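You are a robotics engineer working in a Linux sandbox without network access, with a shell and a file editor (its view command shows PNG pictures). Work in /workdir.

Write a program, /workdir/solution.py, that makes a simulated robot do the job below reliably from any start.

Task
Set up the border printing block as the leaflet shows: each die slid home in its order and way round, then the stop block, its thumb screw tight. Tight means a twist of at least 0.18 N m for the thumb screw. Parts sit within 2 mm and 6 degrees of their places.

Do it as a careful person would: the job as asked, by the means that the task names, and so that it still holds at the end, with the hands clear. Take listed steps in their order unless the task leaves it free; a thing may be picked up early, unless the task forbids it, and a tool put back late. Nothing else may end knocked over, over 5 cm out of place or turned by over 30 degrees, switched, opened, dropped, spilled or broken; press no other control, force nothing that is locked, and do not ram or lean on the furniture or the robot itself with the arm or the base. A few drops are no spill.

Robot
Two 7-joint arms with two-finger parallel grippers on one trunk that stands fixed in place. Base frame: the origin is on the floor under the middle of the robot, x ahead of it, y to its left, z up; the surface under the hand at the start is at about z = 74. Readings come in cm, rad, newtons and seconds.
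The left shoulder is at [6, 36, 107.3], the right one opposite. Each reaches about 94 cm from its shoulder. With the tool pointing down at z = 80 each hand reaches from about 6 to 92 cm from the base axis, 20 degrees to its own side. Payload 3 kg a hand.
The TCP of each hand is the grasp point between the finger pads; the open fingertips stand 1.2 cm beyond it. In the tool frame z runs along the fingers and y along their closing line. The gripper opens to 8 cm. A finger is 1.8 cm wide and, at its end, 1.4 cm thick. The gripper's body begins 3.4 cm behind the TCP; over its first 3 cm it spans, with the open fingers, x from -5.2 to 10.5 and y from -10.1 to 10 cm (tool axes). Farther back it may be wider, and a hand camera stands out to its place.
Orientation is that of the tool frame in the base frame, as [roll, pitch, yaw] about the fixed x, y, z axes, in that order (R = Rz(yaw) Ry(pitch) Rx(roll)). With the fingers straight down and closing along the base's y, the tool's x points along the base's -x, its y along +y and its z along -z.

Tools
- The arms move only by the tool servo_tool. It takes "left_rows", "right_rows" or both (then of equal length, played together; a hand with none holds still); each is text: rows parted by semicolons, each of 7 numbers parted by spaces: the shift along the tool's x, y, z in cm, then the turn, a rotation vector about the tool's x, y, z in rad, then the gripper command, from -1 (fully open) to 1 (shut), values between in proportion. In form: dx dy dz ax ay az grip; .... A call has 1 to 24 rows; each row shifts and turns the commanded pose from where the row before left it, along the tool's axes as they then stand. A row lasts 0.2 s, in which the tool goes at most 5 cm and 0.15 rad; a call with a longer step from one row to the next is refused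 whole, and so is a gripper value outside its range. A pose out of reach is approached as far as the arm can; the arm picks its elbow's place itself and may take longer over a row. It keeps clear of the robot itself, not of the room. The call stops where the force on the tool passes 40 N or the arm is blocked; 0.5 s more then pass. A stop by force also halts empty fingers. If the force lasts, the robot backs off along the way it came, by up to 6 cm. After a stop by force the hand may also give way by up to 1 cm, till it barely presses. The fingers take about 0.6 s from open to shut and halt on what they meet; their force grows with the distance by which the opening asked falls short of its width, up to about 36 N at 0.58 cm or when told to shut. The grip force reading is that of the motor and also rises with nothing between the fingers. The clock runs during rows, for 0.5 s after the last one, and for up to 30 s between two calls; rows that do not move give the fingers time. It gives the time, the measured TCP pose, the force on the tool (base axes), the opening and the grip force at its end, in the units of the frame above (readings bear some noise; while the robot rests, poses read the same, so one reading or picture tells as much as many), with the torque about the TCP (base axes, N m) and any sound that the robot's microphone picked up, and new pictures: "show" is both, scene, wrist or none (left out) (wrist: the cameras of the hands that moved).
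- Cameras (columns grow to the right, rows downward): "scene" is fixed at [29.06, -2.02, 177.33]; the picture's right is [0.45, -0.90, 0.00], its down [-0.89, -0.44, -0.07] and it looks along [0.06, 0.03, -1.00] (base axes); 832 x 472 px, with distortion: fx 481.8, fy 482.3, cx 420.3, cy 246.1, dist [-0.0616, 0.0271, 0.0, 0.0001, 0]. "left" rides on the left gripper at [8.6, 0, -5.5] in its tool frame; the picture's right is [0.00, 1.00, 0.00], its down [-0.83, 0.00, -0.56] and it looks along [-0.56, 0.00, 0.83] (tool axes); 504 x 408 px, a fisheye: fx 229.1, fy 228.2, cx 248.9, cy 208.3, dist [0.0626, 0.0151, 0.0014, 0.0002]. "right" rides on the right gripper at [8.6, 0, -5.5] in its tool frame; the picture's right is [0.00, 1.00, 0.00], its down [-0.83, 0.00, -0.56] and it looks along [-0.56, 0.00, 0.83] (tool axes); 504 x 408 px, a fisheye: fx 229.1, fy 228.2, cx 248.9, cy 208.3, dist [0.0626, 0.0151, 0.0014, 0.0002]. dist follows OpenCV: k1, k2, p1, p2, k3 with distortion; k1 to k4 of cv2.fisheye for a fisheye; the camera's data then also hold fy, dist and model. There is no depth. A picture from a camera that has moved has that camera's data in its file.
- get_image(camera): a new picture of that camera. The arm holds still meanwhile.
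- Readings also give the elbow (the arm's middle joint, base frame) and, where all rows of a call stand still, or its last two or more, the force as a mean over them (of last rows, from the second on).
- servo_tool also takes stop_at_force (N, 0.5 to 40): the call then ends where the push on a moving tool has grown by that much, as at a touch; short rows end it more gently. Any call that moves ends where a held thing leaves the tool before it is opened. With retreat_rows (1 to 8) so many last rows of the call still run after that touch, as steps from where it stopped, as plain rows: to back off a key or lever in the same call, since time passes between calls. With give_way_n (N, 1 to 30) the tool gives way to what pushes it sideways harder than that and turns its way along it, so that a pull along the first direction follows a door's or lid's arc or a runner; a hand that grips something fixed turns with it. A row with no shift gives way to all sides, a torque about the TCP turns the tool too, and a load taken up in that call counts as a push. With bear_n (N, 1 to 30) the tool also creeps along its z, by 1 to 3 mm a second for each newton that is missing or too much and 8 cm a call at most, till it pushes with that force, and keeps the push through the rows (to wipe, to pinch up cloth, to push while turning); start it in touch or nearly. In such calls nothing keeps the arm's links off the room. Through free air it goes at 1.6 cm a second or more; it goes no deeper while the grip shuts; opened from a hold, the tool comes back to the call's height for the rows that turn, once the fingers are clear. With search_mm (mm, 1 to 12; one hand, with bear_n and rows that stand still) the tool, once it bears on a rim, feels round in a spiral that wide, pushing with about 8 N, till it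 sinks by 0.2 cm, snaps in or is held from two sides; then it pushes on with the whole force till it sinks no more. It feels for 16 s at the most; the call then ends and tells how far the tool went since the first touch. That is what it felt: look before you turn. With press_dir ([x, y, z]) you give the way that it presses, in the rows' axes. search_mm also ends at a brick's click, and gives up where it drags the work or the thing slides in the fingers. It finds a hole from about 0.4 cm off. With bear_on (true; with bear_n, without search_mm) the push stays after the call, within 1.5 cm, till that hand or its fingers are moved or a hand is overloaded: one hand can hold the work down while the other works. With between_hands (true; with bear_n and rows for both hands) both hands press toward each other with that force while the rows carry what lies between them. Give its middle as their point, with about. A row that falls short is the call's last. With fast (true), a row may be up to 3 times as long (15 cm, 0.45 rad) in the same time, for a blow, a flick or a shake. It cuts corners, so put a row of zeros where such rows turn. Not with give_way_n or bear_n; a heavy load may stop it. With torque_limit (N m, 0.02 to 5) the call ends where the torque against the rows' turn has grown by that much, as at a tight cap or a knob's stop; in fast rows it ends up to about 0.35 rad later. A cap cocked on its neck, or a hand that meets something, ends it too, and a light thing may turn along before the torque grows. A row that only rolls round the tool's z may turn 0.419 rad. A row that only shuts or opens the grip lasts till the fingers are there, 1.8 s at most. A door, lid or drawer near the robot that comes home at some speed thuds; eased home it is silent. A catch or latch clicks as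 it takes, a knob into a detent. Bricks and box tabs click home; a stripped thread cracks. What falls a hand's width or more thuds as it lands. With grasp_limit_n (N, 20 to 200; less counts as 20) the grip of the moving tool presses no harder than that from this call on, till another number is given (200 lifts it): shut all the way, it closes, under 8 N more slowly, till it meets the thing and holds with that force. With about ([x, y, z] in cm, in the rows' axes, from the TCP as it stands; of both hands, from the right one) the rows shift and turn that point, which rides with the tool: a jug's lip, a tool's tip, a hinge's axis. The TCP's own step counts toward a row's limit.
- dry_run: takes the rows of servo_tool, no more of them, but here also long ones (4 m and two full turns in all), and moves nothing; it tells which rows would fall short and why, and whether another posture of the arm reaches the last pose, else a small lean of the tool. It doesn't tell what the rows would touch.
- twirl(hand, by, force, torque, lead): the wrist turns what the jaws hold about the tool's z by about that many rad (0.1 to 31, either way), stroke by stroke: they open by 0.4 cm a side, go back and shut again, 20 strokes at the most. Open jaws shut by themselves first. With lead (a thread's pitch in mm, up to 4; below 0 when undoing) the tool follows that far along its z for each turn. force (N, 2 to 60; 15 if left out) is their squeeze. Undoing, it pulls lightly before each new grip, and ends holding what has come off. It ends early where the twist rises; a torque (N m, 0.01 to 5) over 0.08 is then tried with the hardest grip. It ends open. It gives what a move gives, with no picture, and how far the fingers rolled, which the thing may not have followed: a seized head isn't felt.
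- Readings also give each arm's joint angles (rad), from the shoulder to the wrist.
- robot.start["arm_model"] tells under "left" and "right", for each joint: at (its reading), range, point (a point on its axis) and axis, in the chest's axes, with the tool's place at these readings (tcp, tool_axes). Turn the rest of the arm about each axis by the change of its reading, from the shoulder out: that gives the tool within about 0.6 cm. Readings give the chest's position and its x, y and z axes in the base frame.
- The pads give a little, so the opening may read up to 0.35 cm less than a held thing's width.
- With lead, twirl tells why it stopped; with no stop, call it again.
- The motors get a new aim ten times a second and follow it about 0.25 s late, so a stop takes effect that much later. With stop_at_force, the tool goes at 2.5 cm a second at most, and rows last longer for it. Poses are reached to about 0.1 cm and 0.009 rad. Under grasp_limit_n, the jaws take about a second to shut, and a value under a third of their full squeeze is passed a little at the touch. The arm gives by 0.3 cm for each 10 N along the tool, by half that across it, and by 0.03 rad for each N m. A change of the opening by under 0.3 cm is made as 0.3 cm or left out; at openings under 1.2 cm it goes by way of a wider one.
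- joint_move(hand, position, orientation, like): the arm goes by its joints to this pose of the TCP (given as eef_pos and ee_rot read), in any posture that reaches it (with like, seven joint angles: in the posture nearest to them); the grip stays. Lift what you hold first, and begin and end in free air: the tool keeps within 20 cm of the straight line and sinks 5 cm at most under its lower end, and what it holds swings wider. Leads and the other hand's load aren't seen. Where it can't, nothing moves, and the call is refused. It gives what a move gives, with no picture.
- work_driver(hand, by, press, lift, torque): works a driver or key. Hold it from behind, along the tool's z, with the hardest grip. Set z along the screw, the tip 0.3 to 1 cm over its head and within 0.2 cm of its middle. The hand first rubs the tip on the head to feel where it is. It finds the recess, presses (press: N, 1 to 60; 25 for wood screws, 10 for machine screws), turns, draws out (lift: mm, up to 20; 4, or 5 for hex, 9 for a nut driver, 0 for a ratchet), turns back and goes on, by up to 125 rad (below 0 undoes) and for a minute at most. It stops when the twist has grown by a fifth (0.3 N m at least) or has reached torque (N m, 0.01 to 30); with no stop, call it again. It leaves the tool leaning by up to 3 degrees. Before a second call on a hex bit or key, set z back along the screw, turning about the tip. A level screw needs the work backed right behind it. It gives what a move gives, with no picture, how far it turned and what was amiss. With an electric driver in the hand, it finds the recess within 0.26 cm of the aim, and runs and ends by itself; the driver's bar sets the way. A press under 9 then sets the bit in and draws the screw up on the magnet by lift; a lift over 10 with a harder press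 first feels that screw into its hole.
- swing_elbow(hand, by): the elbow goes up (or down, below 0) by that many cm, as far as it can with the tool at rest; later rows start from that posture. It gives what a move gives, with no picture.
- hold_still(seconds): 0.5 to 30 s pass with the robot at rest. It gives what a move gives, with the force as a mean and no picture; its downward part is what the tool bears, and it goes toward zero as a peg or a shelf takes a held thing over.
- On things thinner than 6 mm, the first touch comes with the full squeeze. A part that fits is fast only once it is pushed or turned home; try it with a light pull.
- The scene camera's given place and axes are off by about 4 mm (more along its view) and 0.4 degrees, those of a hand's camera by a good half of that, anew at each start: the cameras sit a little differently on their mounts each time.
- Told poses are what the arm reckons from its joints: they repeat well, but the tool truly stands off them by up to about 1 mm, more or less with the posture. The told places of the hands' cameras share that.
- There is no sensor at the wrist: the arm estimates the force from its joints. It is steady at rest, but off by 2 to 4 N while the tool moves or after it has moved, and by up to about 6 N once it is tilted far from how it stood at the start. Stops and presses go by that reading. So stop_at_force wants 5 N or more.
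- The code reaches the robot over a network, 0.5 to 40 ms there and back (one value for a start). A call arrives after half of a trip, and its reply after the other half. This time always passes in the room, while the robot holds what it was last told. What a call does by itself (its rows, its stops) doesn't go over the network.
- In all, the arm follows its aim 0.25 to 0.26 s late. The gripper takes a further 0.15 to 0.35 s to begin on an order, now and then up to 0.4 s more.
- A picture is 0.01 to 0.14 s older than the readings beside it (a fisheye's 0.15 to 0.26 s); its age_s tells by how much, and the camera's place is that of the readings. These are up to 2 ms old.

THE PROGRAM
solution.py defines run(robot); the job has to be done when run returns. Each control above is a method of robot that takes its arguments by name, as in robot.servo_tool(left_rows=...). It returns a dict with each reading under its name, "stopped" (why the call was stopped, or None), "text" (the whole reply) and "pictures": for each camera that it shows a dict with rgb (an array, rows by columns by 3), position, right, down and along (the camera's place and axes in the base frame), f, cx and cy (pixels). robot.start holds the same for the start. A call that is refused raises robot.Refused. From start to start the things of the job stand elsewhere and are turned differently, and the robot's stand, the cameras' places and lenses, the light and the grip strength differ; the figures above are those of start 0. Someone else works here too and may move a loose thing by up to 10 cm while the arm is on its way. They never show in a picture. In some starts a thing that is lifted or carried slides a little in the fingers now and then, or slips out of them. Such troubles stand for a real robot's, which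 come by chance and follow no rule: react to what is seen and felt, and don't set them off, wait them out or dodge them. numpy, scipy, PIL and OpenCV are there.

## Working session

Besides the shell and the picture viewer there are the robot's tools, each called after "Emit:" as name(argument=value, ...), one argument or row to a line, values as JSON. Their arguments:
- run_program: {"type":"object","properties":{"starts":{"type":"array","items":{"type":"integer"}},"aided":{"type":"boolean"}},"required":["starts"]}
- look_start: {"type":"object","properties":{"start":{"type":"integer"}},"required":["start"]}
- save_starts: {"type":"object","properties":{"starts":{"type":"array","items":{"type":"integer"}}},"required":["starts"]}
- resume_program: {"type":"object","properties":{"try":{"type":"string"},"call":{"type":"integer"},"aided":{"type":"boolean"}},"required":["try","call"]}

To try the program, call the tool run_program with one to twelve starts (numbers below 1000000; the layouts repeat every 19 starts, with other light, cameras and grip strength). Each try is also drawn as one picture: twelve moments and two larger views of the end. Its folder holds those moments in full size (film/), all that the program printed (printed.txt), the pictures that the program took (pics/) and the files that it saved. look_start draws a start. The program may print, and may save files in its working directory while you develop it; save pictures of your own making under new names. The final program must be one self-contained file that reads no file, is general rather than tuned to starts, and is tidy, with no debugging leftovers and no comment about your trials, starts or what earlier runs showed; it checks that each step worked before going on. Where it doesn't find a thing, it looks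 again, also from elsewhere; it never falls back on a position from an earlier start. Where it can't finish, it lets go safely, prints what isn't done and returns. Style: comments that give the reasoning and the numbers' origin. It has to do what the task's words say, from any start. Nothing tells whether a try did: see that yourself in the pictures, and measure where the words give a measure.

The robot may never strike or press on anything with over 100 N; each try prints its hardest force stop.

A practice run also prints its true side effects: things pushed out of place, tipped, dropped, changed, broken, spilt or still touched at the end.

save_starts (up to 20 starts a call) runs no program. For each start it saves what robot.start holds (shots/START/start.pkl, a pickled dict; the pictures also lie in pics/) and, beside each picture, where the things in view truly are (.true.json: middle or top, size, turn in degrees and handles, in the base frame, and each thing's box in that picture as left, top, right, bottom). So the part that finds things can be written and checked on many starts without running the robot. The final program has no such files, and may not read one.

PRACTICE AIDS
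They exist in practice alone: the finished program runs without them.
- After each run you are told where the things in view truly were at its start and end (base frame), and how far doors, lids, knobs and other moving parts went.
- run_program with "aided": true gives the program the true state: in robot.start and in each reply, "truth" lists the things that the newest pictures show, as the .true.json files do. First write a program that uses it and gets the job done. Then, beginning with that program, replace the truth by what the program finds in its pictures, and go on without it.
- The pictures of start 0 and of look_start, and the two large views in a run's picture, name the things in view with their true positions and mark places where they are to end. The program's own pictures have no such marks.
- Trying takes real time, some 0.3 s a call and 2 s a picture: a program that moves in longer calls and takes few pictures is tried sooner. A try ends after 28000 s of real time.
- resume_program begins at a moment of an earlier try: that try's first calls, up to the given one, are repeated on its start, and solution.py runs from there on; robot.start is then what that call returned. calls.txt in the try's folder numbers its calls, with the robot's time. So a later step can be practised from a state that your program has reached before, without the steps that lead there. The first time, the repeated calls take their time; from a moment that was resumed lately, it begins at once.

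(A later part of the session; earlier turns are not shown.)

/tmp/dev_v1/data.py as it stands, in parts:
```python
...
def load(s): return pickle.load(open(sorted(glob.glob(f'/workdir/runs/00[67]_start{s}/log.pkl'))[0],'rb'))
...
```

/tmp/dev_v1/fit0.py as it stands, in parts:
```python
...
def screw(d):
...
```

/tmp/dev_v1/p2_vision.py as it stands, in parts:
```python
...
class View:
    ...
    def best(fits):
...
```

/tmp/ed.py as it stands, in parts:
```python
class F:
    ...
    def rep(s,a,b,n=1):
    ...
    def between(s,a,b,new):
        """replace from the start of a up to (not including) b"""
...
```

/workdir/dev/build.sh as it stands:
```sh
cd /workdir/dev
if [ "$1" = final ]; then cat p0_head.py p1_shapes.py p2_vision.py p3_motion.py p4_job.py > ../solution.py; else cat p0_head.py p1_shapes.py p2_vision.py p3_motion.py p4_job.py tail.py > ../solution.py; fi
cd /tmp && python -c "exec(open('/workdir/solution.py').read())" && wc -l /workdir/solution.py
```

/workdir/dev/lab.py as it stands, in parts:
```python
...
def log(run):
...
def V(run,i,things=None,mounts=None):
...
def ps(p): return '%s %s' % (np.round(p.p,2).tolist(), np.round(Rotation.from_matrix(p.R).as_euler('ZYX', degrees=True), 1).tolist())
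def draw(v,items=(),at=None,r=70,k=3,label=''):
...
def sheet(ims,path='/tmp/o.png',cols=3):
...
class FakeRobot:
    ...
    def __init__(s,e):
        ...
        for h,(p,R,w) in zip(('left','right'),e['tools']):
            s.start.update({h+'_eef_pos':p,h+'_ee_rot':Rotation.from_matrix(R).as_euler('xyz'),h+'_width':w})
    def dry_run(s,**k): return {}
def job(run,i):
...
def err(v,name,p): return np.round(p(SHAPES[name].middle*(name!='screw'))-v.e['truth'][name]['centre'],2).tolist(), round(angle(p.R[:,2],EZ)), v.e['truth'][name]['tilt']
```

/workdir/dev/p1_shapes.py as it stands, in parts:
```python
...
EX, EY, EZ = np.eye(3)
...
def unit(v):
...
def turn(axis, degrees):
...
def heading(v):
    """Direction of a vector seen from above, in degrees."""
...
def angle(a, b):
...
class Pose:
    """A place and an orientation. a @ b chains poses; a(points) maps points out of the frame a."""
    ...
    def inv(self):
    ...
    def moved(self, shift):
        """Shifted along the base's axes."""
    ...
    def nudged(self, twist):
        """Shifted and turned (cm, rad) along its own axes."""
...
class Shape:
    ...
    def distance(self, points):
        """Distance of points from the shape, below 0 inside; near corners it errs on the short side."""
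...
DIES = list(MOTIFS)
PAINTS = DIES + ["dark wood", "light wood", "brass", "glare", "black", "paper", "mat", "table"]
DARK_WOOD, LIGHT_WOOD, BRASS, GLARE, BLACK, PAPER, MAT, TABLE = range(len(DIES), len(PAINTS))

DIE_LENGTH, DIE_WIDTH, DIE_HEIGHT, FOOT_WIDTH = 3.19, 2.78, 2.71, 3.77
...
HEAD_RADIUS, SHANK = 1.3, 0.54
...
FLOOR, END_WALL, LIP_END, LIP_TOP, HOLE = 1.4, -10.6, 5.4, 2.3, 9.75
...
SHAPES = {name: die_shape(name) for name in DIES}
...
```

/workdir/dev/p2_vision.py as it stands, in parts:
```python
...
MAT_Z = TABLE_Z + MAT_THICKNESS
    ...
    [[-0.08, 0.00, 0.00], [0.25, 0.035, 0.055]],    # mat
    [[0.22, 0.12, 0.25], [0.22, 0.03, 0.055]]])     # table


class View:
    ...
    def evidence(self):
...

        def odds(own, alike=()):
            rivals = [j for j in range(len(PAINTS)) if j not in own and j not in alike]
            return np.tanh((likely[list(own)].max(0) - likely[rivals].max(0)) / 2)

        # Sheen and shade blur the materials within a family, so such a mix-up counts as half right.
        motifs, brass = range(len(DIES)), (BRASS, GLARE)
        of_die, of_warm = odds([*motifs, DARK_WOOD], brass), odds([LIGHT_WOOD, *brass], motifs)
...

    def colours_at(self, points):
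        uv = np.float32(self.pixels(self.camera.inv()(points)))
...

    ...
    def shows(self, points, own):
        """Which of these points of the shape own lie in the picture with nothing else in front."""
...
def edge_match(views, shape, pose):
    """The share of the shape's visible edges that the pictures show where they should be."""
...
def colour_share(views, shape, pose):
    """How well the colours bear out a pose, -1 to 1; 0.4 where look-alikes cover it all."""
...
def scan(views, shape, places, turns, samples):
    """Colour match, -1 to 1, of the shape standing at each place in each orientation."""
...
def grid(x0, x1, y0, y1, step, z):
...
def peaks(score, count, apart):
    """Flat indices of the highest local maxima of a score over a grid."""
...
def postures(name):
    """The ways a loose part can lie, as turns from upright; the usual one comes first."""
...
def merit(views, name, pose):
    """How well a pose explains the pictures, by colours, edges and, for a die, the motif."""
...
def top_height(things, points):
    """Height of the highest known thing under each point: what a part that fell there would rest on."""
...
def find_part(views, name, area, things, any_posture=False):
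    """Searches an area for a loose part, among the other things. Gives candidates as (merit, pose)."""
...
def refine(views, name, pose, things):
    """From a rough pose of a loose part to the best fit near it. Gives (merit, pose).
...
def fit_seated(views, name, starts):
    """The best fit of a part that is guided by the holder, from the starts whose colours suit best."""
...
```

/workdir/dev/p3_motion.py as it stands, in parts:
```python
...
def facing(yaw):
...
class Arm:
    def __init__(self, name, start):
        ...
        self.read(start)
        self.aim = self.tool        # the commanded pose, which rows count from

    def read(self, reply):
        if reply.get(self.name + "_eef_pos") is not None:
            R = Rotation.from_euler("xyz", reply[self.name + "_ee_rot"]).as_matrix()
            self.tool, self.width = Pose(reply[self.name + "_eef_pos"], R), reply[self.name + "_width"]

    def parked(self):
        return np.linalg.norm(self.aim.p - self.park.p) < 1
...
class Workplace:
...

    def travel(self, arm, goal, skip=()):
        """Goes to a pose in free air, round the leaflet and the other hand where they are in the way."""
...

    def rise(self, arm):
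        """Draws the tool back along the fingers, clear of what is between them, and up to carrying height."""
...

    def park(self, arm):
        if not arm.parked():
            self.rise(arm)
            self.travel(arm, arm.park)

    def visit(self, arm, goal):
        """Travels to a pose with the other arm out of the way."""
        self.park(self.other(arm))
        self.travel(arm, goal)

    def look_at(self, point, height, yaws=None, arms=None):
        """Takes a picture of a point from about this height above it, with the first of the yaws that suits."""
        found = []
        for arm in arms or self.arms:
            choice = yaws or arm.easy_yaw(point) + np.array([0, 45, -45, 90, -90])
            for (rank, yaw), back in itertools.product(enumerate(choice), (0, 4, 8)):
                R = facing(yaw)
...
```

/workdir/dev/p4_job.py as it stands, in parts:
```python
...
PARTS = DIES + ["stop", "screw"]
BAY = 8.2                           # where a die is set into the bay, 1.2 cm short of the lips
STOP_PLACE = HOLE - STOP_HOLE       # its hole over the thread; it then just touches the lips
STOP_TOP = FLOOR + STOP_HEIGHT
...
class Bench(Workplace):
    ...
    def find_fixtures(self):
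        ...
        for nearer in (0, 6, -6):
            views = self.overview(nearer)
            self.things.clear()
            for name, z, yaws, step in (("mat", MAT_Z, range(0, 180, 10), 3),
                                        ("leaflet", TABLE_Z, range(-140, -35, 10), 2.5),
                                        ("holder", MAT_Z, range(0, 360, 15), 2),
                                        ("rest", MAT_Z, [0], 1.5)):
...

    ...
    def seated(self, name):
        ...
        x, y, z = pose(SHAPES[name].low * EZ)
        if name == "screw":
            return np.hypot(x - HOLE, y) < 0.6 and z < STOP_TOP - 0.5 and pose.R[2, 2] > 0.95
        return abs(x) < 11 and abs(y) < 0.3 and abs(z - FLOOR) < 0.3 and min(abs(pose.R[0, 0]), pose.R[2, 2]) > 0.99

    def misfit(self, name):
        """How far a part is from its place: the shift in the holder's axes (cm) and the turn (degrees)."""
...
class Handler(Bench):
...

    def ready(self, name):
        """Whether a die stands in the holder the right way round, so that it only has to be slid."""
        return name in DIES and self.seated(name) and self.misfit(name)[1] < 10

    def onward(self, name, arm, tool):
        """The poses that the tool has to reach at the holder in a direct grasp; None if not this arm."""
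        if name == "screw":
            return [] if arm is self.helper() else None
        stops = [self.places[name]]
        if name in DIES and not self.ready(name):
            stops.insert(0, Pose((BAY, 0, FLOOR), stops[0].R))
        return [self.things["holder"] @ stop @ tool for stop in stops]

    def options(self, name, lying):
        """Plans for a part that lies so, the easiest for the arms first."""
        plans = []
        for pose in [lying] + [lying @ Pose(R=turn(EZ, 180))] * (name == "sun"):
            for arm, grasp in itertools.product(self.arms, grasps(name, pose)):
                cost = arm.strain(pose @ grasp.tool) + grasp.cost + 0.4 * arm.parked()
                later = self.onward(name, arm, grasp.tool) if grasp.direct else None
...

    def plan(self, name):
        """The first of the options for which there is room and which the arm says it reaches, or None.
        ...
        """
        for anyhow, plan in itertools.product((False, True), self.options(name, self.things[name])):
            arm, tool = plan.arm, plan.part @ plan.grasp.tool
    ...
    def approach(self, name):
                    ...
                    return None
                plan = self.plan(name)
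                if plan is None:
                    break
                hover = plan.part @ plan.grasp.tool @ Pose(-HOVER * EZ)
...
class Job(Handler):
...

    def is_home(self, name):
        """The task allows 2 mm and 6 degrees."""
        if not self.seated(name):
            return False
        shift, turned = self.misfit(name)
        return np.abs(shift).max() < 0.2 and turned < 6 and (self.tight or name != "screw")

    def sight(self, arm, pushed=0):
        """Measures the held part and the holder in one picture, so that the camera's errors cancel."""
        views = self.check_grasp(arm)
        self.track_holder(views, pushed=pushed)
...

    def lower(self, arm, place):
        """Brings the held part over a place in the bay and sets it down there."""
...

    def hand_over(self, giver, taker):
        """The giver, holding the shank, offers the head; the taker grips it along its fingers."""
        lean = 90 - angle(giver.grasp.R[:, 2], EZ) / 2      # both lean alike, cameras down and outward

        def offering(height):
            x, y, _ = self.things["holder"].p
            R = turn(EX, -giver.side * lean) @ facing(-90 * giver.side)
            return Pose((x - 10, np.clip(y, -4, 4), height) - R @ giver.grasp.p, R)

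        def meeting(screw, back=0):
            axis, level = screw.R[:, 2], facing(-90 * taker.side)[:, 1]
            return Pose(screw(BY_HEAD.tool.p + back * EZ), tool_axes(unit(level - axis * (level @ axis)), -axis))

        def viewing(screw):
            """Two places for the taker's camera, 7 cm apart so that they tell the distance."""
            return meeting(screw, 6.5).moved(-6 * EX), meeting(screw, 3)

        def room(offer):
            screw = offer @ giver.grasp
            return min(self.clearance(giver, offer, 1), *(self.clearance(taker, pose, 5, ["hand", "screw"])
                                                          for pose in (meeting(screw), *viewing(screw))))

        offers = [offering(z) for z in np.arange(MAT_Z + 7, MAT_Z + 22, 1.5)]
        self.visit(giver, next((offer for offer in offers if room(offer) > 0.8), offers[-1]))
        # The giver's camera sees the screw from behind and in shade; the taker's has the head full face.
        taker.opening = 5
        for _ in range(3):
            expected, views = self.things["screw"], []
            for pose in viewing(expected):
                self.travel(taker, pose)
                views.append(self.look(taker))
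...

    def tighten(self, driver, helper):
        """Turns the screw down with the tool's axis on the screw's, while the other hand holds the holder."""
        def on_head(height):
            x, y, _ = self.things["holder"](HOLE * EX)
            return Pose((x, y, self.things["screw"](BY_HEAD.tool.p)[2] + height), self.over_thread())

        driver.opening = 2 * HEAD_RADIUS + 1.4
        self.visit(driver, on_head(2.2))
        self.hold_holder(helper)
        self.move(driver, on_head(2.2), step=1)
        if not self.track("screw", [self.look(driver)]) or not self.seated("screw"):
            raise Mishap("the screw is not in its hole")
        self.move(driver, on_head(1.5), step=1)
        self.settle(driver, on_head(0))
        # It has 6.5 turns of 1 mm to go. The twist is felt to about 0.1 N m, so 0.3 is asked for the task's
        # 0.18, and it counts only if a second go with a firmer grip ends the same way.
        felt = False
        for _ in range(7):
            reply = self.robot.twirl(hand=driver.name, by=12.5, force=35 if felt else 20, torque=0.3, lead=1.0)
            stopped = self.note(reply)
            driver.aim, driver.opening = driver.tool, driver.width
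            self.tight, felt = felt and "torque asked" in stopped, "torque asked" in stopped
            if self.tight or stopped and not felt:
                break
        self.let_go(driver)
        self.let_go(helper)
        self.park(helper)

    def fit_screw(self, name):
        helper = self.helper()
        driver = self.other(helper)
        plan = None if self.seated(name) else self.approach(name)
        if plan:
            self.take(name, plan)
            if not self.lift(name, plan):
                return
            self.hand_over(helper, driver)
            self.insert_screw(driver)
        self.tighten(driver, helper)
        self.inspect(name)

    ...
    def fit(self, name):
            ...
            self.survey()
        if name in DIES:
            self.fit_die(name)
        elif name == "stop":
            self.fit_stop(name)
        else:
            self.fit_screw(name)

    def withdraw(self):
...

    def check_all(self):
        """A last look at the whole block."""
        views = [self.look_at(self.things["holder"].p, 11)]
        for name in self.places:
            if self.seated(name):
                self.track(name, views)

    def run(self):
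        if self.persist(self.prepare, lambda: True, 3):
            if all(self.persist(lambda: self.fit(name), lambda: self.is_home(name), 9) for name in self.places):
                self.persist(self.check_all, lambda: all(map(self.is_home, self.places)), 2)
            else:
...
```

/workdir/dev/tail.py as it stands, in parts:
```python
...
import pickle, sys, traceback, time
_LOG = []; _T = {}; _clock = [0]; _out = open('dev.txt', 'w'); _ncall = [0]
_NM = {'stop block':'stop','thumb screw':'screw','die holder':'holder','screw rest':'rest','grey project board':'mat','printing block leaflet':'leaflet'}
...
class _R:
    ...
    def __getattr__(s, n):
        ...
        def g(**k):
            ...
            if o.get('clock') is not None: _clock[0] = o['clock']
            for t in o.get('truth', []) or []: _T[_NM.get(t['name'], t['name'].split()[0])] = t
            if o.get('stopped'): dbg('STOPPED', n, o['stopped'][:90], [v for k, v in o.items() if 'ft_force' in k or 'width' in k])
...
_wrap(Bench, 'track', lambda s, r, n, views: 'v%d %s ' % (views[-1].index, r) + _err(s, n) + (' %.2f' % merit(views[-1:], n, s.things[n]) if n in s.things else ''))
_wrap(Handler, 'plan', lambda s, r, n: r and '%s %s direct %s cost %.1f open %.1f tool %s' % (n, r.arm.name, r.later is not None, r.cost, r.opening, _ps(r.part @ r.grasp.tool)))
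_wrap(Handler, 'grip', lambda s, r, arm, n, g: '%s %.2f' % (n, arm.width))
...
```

View /tmp/o.png

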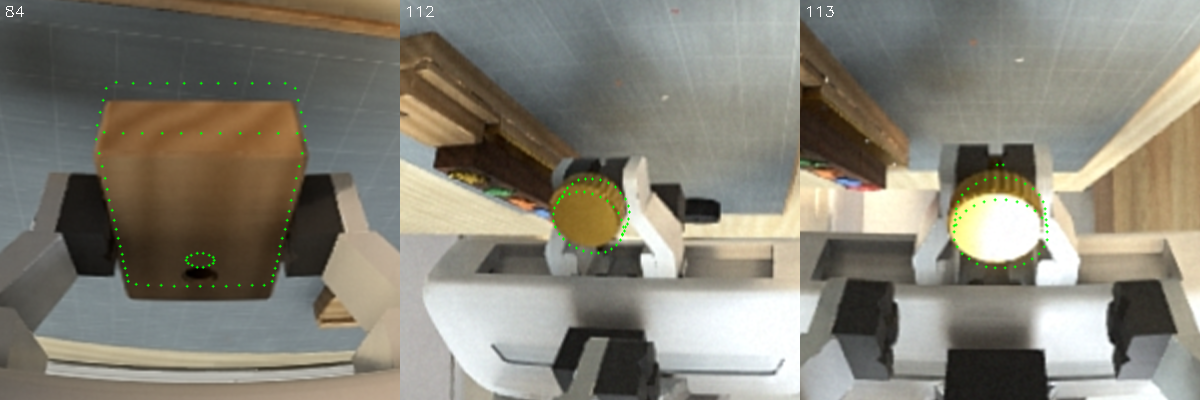

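```bash
cd /workdir; python - <<'E'
import pickle,glob
s=pickle.load(open(sorted(glob.glob('shots/*/start.pkl'))[0],'rb'))
for j in s['arm_model']['right']['joints'] if isinstance(s['arm_model']['right'],dict) and 'joints' in s['arm_model']['right'] else [s['arm_model']['right']]: print(j)
E
sed -n '/^\[631 /,/^\[700 /p' runs/014_start21/dev.txt | grep -v " dry .*row 2" | cut -c1-200 | awk 'NR<6 || /PRINT|recover|track/' | head -20; grep -m3 "^\[48[0-9] .* dry" runs/014_start21/dev.txt | cut -c1-260
```

```text
{'at': [0.08727, -0.00227, 0.07313, 2.20086, -0.00017, 0.9437, 0.15987], 'range': [[-2.86234, 2.86234], [-1.72788, 1.72788], [-2.86234, 2.86234], [0.10472, 3.03687], [-2.86234, 2.86234], [-0.57596, 3.12414], [-3.64774, 2.07694]], 'point': [[6.0, -36.0, 0.0], [6.0, -36.0, 0.0], [5.93, -36.01, 31.6], [14.07, -34.69, 31.62], [49.54, -28.96, 15.74], [49.54, -28.96, 15.74], [58.21, -27.56, 5.03]], 'axis': [[0.0, 0.0, 1.0], [-0.0871, 0.9962, 0.0], [-0.0022, -0.0002, 1.0], [-0.1596, 0.9872, -0.0002], [0.7989, 0.1291, -0.5874], [-0.1597, 0.9872, -0.0003], [-0.0008, -0.0004, -1.0]], 'slides': [False, False, False, False, False, False, False], 'tcp': [58.21, -27.56, -4.97], 'tool_axes': [[-1.0, -0.0005, 0.0008], [-0.0005, 1.0, -0.0004], [-0.0008, -0.0004, -1.0]]}
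[631 1183] STOPPED twirl the wrist has no room to roll [[-0.3, -1.0, -1.0], 5.58, [0.2, -0.7, 0.1], 2.5]
[631 1183] twirl 0.0 [64.5, 3.84, 79.95]
[638 1196] dry right hand would fall short: row 1 (row 1: joint 1 at its end (1 is at the shoulder); short by 5.6 cm and 0.035 rad; another posture of the arm reaches the last
[639 1196] dry right hand would fall short: row 1 (row 1: joint 1 at its end (1 is at the shoulder); short by 1.2 cm and 0.0 rad; another posture of the arm reaches the last p
[640 1196] dry right hand would fall short: row 1 (row 1: joint 1 at its end (1 is at the shoulder); short by 5.5 cm and 1.117 rad; another posture of the arm reaches the last
[644 1200] track_holder v135 holder [64.35, 13.67, 74.81] [-88.6, -0.0, 0.1] ERR [0.15, -0.1, -0.0] yaw -88.0 tilt 0 c 0.68 e 0.43 (0.9s)
[644 1200] track v135 True screw [64.62, 3.89, 77.54] [-88.6, 1.1, -0.0] ERR [0.12, -0.11, -0.06] yaw -113.0 tilt 0 0.87 (1.1s)
[661 1200] PRINT Trouble: the right hand has no free way
[662 1203] recover  (0.0s)
[679 1203] PRINT Trouble: the right hand has no free way
[680 1205] recover  (0.0s)
[696 1228] track_holder v136 holder [64.32, 13.57, 74.81] [-88.3, -0.1, -0.1] ERR [0.12, -0.2, -0.0] yaw -88.0 tilt 0 c 0.45 e 0.38 (6.0s)
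[702 1245] track_holder v144 holder [64.14, 13.73, 74.8] [-88.6, -0.1, -0.0] ERR [-0.06, -0.04, -0.01] yaw -88.0 tilt 0 c 0.84 e 0.30 (0.7s)
[707 1255] track_holder v145 holder [64.16, 13.69, 74.81] [-88.1, 0.0, -0.0] ERR [0.06, -0.09, -0.0] yaw -88.0 tilt 0 c 0.60 e 0.34 (0.8s)
[707 1255] track v145 True screw [64.49, 3.89, 77.58] [-88.1, 1.5, -0.0] ERR [0.09, -0.11, -0.02] yaw -113.0 tilt 0 0.83 (1.0s)
[728 1660] track_holder v146 holder [64.09, 13.8, 74.8] [-88.5, 0.0, 0.0] ERR [0.09, -0.08, -0.01] yaw -89.0 tilt 0 c 0.74 e 0.40 (0.8s)
[728 1660] track v146 True screw [64.34, 4.06, 76.98] [-88.5, 0.4, 0.3] ERR [0.14, -0.04, -0.12] yaw -177.0 tilt 0 0.93 (1.0s)
[733 1668] track_holder v147 holder [63.98, 13.81, 74.81] [-88.9, -0.1, -0.0] ERR [-0.02, -0.06, -0.0] yaw -89.0 tilt 0 c 0.84 e 0.32 (0.7s)
[738 1678] track_holder v148 holder [64.08, 13.73, 74.81] [-88.7, 0.0, 0.0] ERR [0.08, -0.14, -0.0] yaw -89.0 tilt 0 c 0.50 e 0.34 (0.7s)
[738 1678] track v148 True screw [64.32, 3.92, 77.09] [-88.7, 1.1, 0.5] ERR [0.12, -0.18, -0.01] yaw -177.0 tilt 0 0.90 (0.9s)
[484 878] dry right hand would fall short: row 1 (row 1: joint 1 at its end (1 is at the shoulder); short by 0.3 cm and 0.017 rad; another posture of the arm reaches the last
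[485 878] dry right hand would fall short: row 1, 2 (row 1: joint 1 at its end (1 is at the shoulder); short by 0.4 cm and 0.017 rad; another posture of the arm reaches the l
[486 878] dry right hand would fall short: row 2 (row 2: joint 1 at its end (1 is at the shoulder); short by 0.3 cm and 0.017 rad; another posture of the arm reaches the last
```

```bash
cd /workdir; cat > /tmp/a.py <<'E'
exec(open('/workdir/dev/lab.py').read())
import glob
A=[]
for d in sorted(glob.glob('/workdir/runs/014_*')):
    L=log(d)
    for i,e in enumerate(L):
        if e['holds']=='stop' and e['truth']['stop']['tilt']<4:
            v=V(d,i); p=v.things['stop']; p=Pose(e['truth']['stop']['centre'],p.R)
            pts=p(grid(-2.4,2.5,-1.4,1.5,0.4,0.75).reshape(-1,3)); ok=v.shows(pts,SHAPES['stop'])
            c=v.colours_at(pts)[ok]; A.append(c)
            if len(A)%3==0: print(d[-7:],i,np.percentile(c,[15,50,85],axis=0).round(2).T.tolist())
c=np.vstack(A); print(np.percentile(c,[5,25,50,75,95],axis=0).round(2).T.tolist())
E
python /tmp/a.py | cut -c1-260
```

```text
start21 88 [[-0.85, -0.64, -0.39], [0.27, 0.29, 0.3], [0.47, 0.5, 0.56]]
start21 101 [[-0.88, -0.67, -0.32], [0.27, 0.29, 0.31], [0.48, 0.51, 0.55]]
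_start3 72 [[-0.46, -0.28, -0.17], [0.2, 0.23, 0.32], [0.33, 0.38, 0.57]]
start39 73 [[-0.44, -0.27, -0.1], [0.26, 0.28, 0.31], [0.47, 0.5, 0.57]]
start44 86 [[-0.65, -0.55, -0.44], [0.26, 0.27, 0.3], [0.42, 0.45, 0.49]]
_start5 63 [[-0.54, -0.38, -0.24], [0.26, 0.28, 0.3], [0.45, 0.48, 0.53]]
[[-0.96, -0.63, -0.43, -0.26, -0.07], [0.22, 0.26, 0.28, 0.3, 0.34], [0.36, 0.45, 0.49, 0.54, 0.62]]
```

```bash
cd /workdir/dev; cat > /tmp/e.py <<'E'
exec(open('/workdir/dev/ed.py').read())
f=F('p1_shapes.py')
f.rep('''"paper", "mat", "table"]
DARK_WOOD, LIGHT_WOOD, BRASS, GLARE, BLACK, PAPER, MAT, TABLE = range''','''"paper", "mat", "table", "shade"]
DARK_WOOD, LIGHT_WOOD, BRASS, GLARE, BLACK, PAPER, MAT, TABLE, SHADE = range''')
f=F('p2_vision.py')
f.rep('''    [[0.22, 0.12, 0.25], [0.22, 0.03, 0.055]]])     # table
''','''    [[0.22, 0.12, 0.25], [0.22, 0.03, 0.055]],      # table
    [[-0.60, 0.28, 0.49], [0.30, 0.035, 0.06]]])    # light wood in the hand's shade
''')
f.rep('rivals = [j for j in range(len(PAINTS)) if','rivals = [j for j in range(SHADE) if')
f.between('        motifs, brass = range(len(DIES))','    def colours_at','''        motifs, wood, brass = range(len(DIES)), (LIGHT_WOOD, SHADE), (BRASS, GLARE)
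        of_die, of_warm = odds([*motifs, DARK_WOOD], brass), odds([*wood, *brass], motifs)
        out = [(odds([k], brass) + of_die) / 2 for k in (*motifs, DARK_WOOD)]
        out += [(odds(own, motifs) + of_warm) / 2 for own in (wood, brass, brass)]
        out += [odds([k]) for k in (BLACK, PAPER, MAT, TABLE)]
        out[BRASS][np.median(self.rgb, -1) > 245] = 0       # glare that the camera clips has no colour left
        return np.array(out) * self.usable

''')
f=F('p3_motion.py')
f.rep('''            self.tool, self.width = Pose(reply[self.name + "_eef_pos"], R), reply[self.name + "_width"]
''','''            self.tool, self.width = Pose(reply[self.name + "_eef_pos"], R), reply[self.name + "_width"]
            self.joints = np.array(reply[self.name + "_joint angles"])
''')
f.rep('''        self.aim = self.tool        # the commanded pose, which rows count from
''','''        self.aim = self.tool        # the commanded pose, which rows count from
        self.easy_joints = self.joints
''')
f.between('    def travel(self','    def rise(','''    def route(self, arm, goal):
        """A way to a pose in free air, round the leaflet and the other hand; None if there is none."""
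        start, opening = arm.aim, max(arm.opening, arm.width)
        inward = unit((self.things["mat"].p - EX * 8 - goal.p) * (1, 1, 0))
        away = -self.things["leaflet"].R[:, 1]
        routes = [[goal]]
        for shift in (4 * EZ, 6 * away, 6 * away + 5 * EZ, 12 * away + 8 * EZ, 12 * inward + 8 * EZ):
            routes += [[goal.moved(shift), goal], [start.moved(shift), goal],
                       [start.moved(shift), goal.moved(shift), goal]]
        routes.append([Pose((*p.p[:2], HIGH_Z + 4), p.R) for p in (start, goal)] + [goal])
        least = min(0.3, *(self.clearance(arm, pose, opening) - 0.1 for pose in (start, goal)))
        for route in routes:
            if (all(self.clearance(arm, pose, opening) > least for pose in arm.through(route, 2.5))
                    and self.reaches(arm, *route)):
                return route
        return None

    def travel(self, arm, goal):
        """Goes to a pose in free air; by way of the parking place if the arm's posture bars the way."""
        route = self.route(arm, goal)
        if route is None:
            self.park(arm)
            route = self.route(arm, goal)
        if route is None:
            raise Mishap(f"the {arm.name} hand has no free way")
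        self.move(arm, *route)

''')
f.between('    def park(self','    def visit(','''    def park(self, arm):
        """Takes the hand to its own side, and the arm out of a posture that is near the joints' ends."""
        if not arm.parked():
            self.rise(arm)
            route = self.route(arm, arm.park)
            if route:
                self.move(arm, *route)
            else:       # as high as it gets, since a move by the joints may sink by 5 cm
                self.move(arm, arm.aim.moved(EZ * max(HIGH_Z + 4 - arm.aim.p[2], 0)))
        if not arm.parked() or np.abs(arm.joints - arm.easy_joints)[[0, 2]].max() > 1.2:
            angles = Rotation.from_matrix(arm.park.R).as_euler("xyz")
            self.note(self.robot.joint_move(hand=arm.name, position=arm.park.p.tolist(),
                                            orientation=angles.tolist(), like=arm.easy_joints.tolist()))
            arm.aim = arm.tool

''')
f=F('p4_job.py')
f.rep('''            views = self.overview(nearer)
            self.things.clear()
''','''            views = self.overview(nearer)
            self.things.clear()
            for arm in self.arms:
                arm.easy_joints = arm.joints
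''')
f.rep('def options(self, name, lying):\n        """Plans for a part that lies so, the easiest for the arms first."""',
      'def options(self, name, lying, change=0.4):\n        """Plans for a part that lies so, the easiest first. change: the cost of bringing in a parked arm."""')
f.rep('+ grasp.cost + 0.4 * arm.parked()','+ grasp.cost + change * arm.parked()')
f.rep('def plan(self, name):','def plan(self, name, change=0.4):')
f.rep('self.options(name, self.things[name])):','self.options(name, self.things[name], change)):')
f.rep('''                plan = self.plan(name)
                if plan is None:
                    break''','''                plan = self.plan(name, 1.5 * len(views))        # so that the arms don't keep taking turns
                if plan is None:
                    break''')
f.between('    def is_home(','    def sight(','''    def is_home(self, name):
        """The task allows 2 mm and 6 degrees. A picture tells the screw's height to 2 mm at best."""
        if not self.seated(name):
            return False
        shift, turned = self.misfit(name)
        if name == "screw":
            return self.tight and np.abs(shift[:2]).max() < 0.2 and shift[2] < 0.3 and turned < 6
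        return np.abs(shift).max() < 0.2 and turned < 6

''')
f.between('    def lower(self','    def hand_over(','''    def lower(self, arm, place, grasp):
        """Brings the held part over a place in the bay, sets it down there and grips it anew."""
        def aligned(height):
            return (self.things["holder"] @ place @ arm.grasp.inv()).moved(EZ * height)

        name = arm.holds
        for height, go in ((4.3, self.visit), (1.5, self.move)):        # over the dies; then over the lips
            for _ in range(3):
                go(arm, aligned(height))
                self.sight(arm)
                if np.linalg.norm(aligned(height).p - arm.tool.p) < 0.6:
                    break
        if self.clearance(arm, aligned(0.2), arm.width + 0.8, [name]) < -0.1:
            raise Mishap(f"the {name} has slid too far in the fingers")
        self.settle(arm, aligned(0.7))
        self.creep(arm, arm.aim.moved(EZ * -0.67), 0.15, 7)
        if arm.tool.p[2] - aligned(0).p[2] > 0.3:       # the bay's walls are 0.3 high
            raise Mishap(f"the {name} does not go down into the bay")
        # Let go and gripped anew, the part stands flat on the floor however it hung in the fingers.
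        arm.holds = None
        self.fingers(arm, grasp.width + 0.7)
        self.creep(arm, self.things["holder"] @ place @ grasp.tool, 0.3)
        self.grip(arm, name, grasp)

    def slide(self, arm, place):
        """Slides the held part along the channel and 2 mm beyond its place.

        The holder is loose and gives way to 1 N, so neither the end nor a jam can be felt. The 2 mm
        shove it along, which makes sure of the end, and pictures on the way show a jam. A die's foot
        has 1 mm under the lips, and lifted by that it would carry the holder off, so it is kept down.
        """
        height = arm.tool.p[2] - MAT_Z - 0.03
        self.sight(arm)
        for _ in range(8):
            holder, part = self.things["holder"], self.in_holder(arm.holds)
            now = holder.inv() @ arm.tool
            askew = (heading(part.R[:, 0]) + 90) % 180 - 90
            self.settle(arm, holder @ Pose((now.p[0], now.p[1] - part.p[1], height), turn(EZ, -askew) @ now.R))
            left = part.p[0] - place.p[0] + 0.2
            stretch = left if left < 4.6 else 3.4 if part.p[0] > LIP_END else 4
            if self.creep(arm, arm.aim.moved(-holder.R[:, 0] * stretch), 0.45, 16):
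                raise Mishap(f"the {arm.holds} sticks in the channel")
            if stretch == left:
                return
            self.sight(arm, pushed=stretch)
            if (holder.inv() @ self.things["holder"]).p[0] < -0.8:
                raise Mishap(f"the {arm.holds} drags the holder along")

    def fit_block(self, name):
        """One go at a die or the stop block: into the bay, and from there along the channel."""
        plan = self.approach(name)
        arm, place, ready = plan.arm, self.places[name], self.ready(name) and plan.later is not None
        if name in DIES and self.seated(name) and not ready and self.in_holder(name).p[0] < LIP_END + DIE_LENGTH / 2:
            raise Mishap(f"no hand can slide the {name} on")
        self.take(name, plan)
        if not ready:
            if not self.lift(name, plan):
                return
            self.lower(arm, self.in_bay(name), plan.grasp)
        self.slide(arm, place)
        self.let_go(arm)
        self.inspect(name)

''')
f.rep('''        if name in DIES:
            self.fit_die(name)
        elif name == "stop":
            self.fit_stop(name)
        else:
            self.fit_screw(name)
''','''        if name == "screw":
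            self.fit_screw(name)
        else:
            self.fit_block(name)
''')
f.between('    def ready(self','    def options(','''    def ready(self, name):
        """Whether a part stands in the holder the right way round, so that it only has to be slid."""
        return name != "screw" and self.seated(name) and self.misfit(name)[1] < 10

    def in_bay(self, name):
        """Where a part is set down: a die 1.2 cm short of the lips, the stop block 3.5 mm short of its place."""
        place = self.places[name]
        return place.moved(0.35 * EX) if name == "stop" else Pose((LIP_END + 1.2 + DIE_LENGTH / 2, 0, FLOOR), place.R)

    def onward(self, name, arm, tool):
        """The poses that the tool has to reach at the holder in a direct grasp; None if not this arm."""
        if name == "screw":
            return [] if arm is self.helper() else None
        stops = [self.places[name]] if self.ready(name) else [self.in_bay(name), self.places[name]]
        return [self.things["holder"] @ stop @ tool for stop in stops]

''')
f.rep('''BAY = 8.2                           # where a die is set into the bay, 1.2 cm short of the lips
''','')
f.between('    def hand_over(','        # The giver\'s camera sees','''    def hand_over(self, giver, taker):
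        """The giver, holding the shank, offers the head; the taker grips it along its fingers."""
        lean = 90 - angle(giver.grasp.R[:, 2], EZ) / 2      # both lean alike, cameras down and outward
        R = turn(EX, -giver.side * lean) @ facing(-90 * giver.side)

        def meeting(screw, back=0):
            axis, level = screw.R[:, 2], facing(-90 * taker.side)[:, 1]
            return Pose(screw(BY_HEAD.tool.p + back * EZ), tool_axes(unit(level - axis * (level @ axis)), -axis))

        def viewing(screw):
            """Two places for the taker's camera, 7 cm apart so that they tell the distance."""
            return meeting(screw, 6.5).moved(-6 * EX), meeting(screw, 3)

        def suits(offer):
            poses = *viewing(offer @ giver.grasp), meeting(offer @ giver.grasp)
            return (self.clearance(giver, offer, 1) > 0.8
                    and all(self.clearance(taker, pose, 5, ["hand", "screw"]) > 0.8 for pose in poses)
                    and self.reaches(giver, offer) and self.reaches(taker, *poses))

        # Between the robot and the holder, and as low as there is room, in case the screw drops.
        x, y, _ = self.things["holder"].p
        offers = (Pose((x - nearer, aside, z) - R @ giver.grasp.p, R)
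                  for nearer, aside in ((10, np.clip(y, -4, 4)), (10, 0), (4, 0), (16, 0), (4, 6), (4, -6))
                  for z in np.arange(MAT_Z + 7, MAT_Z + 22, 1.5))
        self.park(taker)
        offer = next(filter(suits, offers), None)
        if offer is None:
            raise Mishap("the hands find no place to meet")
        self.travel(giver, offer)
''')
f.between('    def tighten(','    def fit_screw(','''    def tighten(self, driver, helper):
        """Turns the screw down with the tool's axis on the screw's, while the other hand holds the holder."""
        def on_head(height):
            """The grasp of the screw that is this far above its seat."""
            return Pose(self.things["holder"](self.places["screw"](BY_HEAD.tool.p + height * EZ)), self.over_thread())

        def grip_at(height):
            driver.opening = 2 * HEAD_RADIUS + 1.4
            self.move(driver, on_head(height))
            self.settle(driver, on_head(height))

        driver.opening = 2 * HEAD_RADIUS + 1.4
        self.visit(driver, on_head(2.8))
        self.hold_holder(helper)
        self.move(driver, on_head(2.8), step=1)
        if not self.track("screw", [self.look(driver)]) or not self.seated("screw"):
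            raise Mishap("the screw is not in its hole")
        self.move(driver, on_head(2.1), step=1)
        self.creep(driver, on_head(0.3), 0.3)
        # It has 6 turns of 1 mm to go, and each call makes 2. The twist is felt to about 0.1 N m, so 0.3 is
        # asked for the task's 0.18, and one more call follows in case it was felt too early.
        felt = 0
        for _ in range(7):
            grip_at(0.2)
            stopped = self.note(self.robot.twirl(hand=driver.name, by=12.5, force=15, torque=0.3, lead=1.0))
            driver.aim = driver.tool
            if stopped and "twist" not in stopped and "too hard" not in stopped:
                raise Mishap(f"the screw can't be turned: {stopped}")
            felt += bool(stopped or felt)
            if felt == 2:
                break
        if felt:
            # A last nip in the full grip, which slips at about 0.4 N m (over 30 N of friction at 1.3 cm).
            grip_at(0.05)
            self.fingers(driver, 0)
            self.tight = abs(driver.width - 2 * HEAD_RADIUS) < 0.3
            self.play({driver: driver.through([driver.aim.nudged(0.25 * np.eye(6)[5])], 1, 2)})
        self.let_go(driver)
        self.let_go(helper)
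        self.park(helper)

''')
f.between('    def check_all(','    def run(self)','''    def check_all(self):
        """A last look at the whole block, from both sides."""
        point, along = self.things["holder"].p, heading(self.things["holder"].R[:, 0])
        views = [self.look_at(point, 11, list(along + yaw + np.array([0, 30, -30, 60, -60]))) for yaw in (90, -90)]
        self.track_holder(views)
        for name in filter(self.seated, self.places):
            score, self.things[name] = fit_seated(views, name, [self.things[name]])
            if score < 0.4:
                del self.things[name]

''')
f=F('tail.py')
f.rep("""            for t in o.get('truth'""","""            for h in ('left', 'right'):
                q = o.get(h + '_joint angles')
                if q and (max(abs(q[0]), abs(q[2])) > 1.7 or n == 'joint_move' and k['hand'] == h) and n != 'get_image' and _ncall[0] - _lastq.get(h, -99) > 8: dbg('JOINTS', n, h, q); _lastq[h] = _ncall[0]
            if n == 'joint_move': dbg('joint_move', k['hand'], _f(k['like']))
            for t in o.get('truth'""")
f.rep("_LOG = [];","_lastq = {}; _LOG = [];")
f.rep("lambda s, r, n: r and '%s %s direct","lambda s, r, n, *a: r and '%s %s direct")
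f=F('lab.py')
f.rep("h+'_width':w}","h+'_width':w,h+'_joint angles':[0]*7}")
E
python /tmp/e.py; sh build.sh; cat > t10.py <<'E'
"""survey regression on logged overviews"""
import sys
exec(open('/workdir/dev/lab.py').read())
for run in sys.argv[1:]:
    L=log(run); k=next(i for i,e in enumerate(L) if 'lotus' in e['things'])
    j,_=job(run,k); truth={}
    for i in range(8): truth.update(L[i]['truth'])
    for n in PARTS: j.things.pop(n,None)
    views=[V(run,i,j.things) for i in range(8)]
    j.survey(views); out=[]
    for n in PARTS:
        if n not in j.things: out.append(n+' MISSING'); continue
        p=j.things[n]; e=p(SHAPES[n].middle*(n!='screw'))-truth[n]['centre']
        dy=(heading(p.R[:,0])-truth[n]['yaw']+180)%360-180
        if n=='sun': dy=(dy+90)%180-90
        if np.abs(e).max()>0.35 or abs(angle(p.R[:,2],EZ)-truth[n]['tilt'])>6 or (n!='screw' and abs(dy)>6): out.append('%s %s tilt %.0f/%d dy %.0f'%(n,e.round(1),angle(p.R[:,2],EZ),truth[n]['tilt'],dy))
    print(run,out,flush=True)
E
cat > /tmp/a.py <<'E'
exec(open('/workdir/dev/lab.py').read())
v=V('014_start21',84); p,R,w=v.e['tools'][0]
s,f=fit_held([v],'stop',v.things['stop'],Pose(p,R)); print(s,err(v,'stop',f))
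vs=[V('014_start21',i) for i in (112,113)]; v=vs[1]; p,R,w=v.e['tools'][0]
s,f=fit_held(vs,'screw',v.things['screw'],Pose(p,R)); print(s,err(v,'screw',f),edge_match(vs,SHAPES['screw'],f))
E
python /tmp/a.py; (python t10.py 014_start3 014_start21 014_start5 011_start0 011_start8 & python t10.py 014_start39 014_start42 014_start44 011_start13; wait)
```

```text
1975 /workdir/solution.py
0.5449469065083457 ([-0.12, -0.02, 0.08], 1, 0)
0.5087878051052666 ([0.04, -0.39, -0.12], 43, 45) 0.43940411672881874
014_start39 []
014_start3 []
014_start42 []
014_start21 []
014_start44 []
014_start5 []
011_start13 []
011_start0 []
011_start8 ['screw MISSING']
```

```bash
cd /workdir; grep -m2 "spot.*screw" runs/011_start8/dev.txt | cut -c1-200; cat > /tmp/a.py <<'E'
exec(open('/workdir/dev/lab.py').read())
run='011_start8'
L=log(run); k=next(i for i,e in enumerate(L) if 'lotus' in e['things'])
j,_=job(run,k); truth={}
for i in range(8): truth.update(L[i]['truth'])
views=[V(run,i,j.things) for i in range(8)]
old=j.things.pop('screw',None); print(truth['screw'], old and ps(old))
for s,p in find_part(views,'screw',j.surroundings(reach=10),j.things): print(round(s,2),ps(p),round(merit(views,'screw',p),2),round(colour_share(views,SHAPES['screw'],p),2))
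if old: print(merit(views,'screw',old), refine(views,'screw',old,j.things)[0])
sheet([draw(v,[],at=truth['screw']['centre'],r=25,k=5) for v in views],cols=4)
E
python /tmp/a.py | cut -c1-260
```

```text
[46 73] spot v0 screw [71.15, 2.13, 76.12] [117.5, -90.0, -0.3] ERR [0.05, 0.03, 0.02] yaw 116.0 tilt 90 0.57 (17.3s)
{'name': 'thumb screw', 'centre': [71.1, 2.1, 76.1], 'size': [2.6, 2.6, 3.2], 'yaw': 116.0, 'tilt': 90, 'foot_top_z': [74.8, 77.4]} [71.15, 2.13, 76.12] [117.5, -90.0, -0.3]
0.2 [63.82, 4.56, 77.23] [173.8, 85.3, 108.6] 0.26 0.13
0.21 [64.18, -5.73, 77.91] [93.5, -10.2, -176.0] 0.21 0.11
0.24 [64.2, -4.1, 77.96] [-19.3, 67.2, 80.1] 0.24 0.12
0.5871784086687133 0.5827583388621453
```

```bash
cd /workdir; cat >> /tmp/a.py <<'E'
name='screw'; shape=SHAPES[name]; ways=postures(name)[:2]
places = grid(*j.surroundings(reach=10), 0.7, 0); places[..., 2] = top_height(j.things, places)
rough = np.array([turn(EZ, yaw) @ ways[0] for yaw in (0, 90)])
score = scan(views, shape, places.reshape(-1, 3), rough, 100).max(1).reshape(places.shape[:2])
for i in peaks(score,14,7): print(places.reshape(-1,3)[i].round(1), score.ravel()[i].round(2))
d=np.linalg.norm(places[...,:2]-truth['screw']['centre'][:2],axis=-1); print(score[d<1.5].max())
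E
python /tmp/a.py | tail -15
```

```text
{'name': 'thumb screw', 'centre': [71.1, 2.1, 76.1], 'size': [2.6, 2.6, 3.2], 'yaw': 116.0, 'tilt': 90, 'foot_top_z': [74.8, 77.4]} [71.15, 2.13, 76.12] [117.5, -90.0, -0.3]
0.2 [63.82, 4.56, 77.23] [173.8, 85.3, 108.6] 0.26 0.13
0.21 [64.18, -5.73, 77.91] [93.5, -10.2, -176.0] 0.21 0.11
0.24 [64.2, -4.1, 77.96] [-19.3, 67.2, 80.1] 0.24 0.12
0.5871784086687133 0.5827583388621453
[64.3 -5.2 76.2] 0.01
[63.6  5.3 76.2] 0.0
[63.6 -9.4 76.2] -0.0
[72.   1.1 74.8] -0.02
[ 46.8 -18.5  76.2] -0.06
-0.015884585800125316
```

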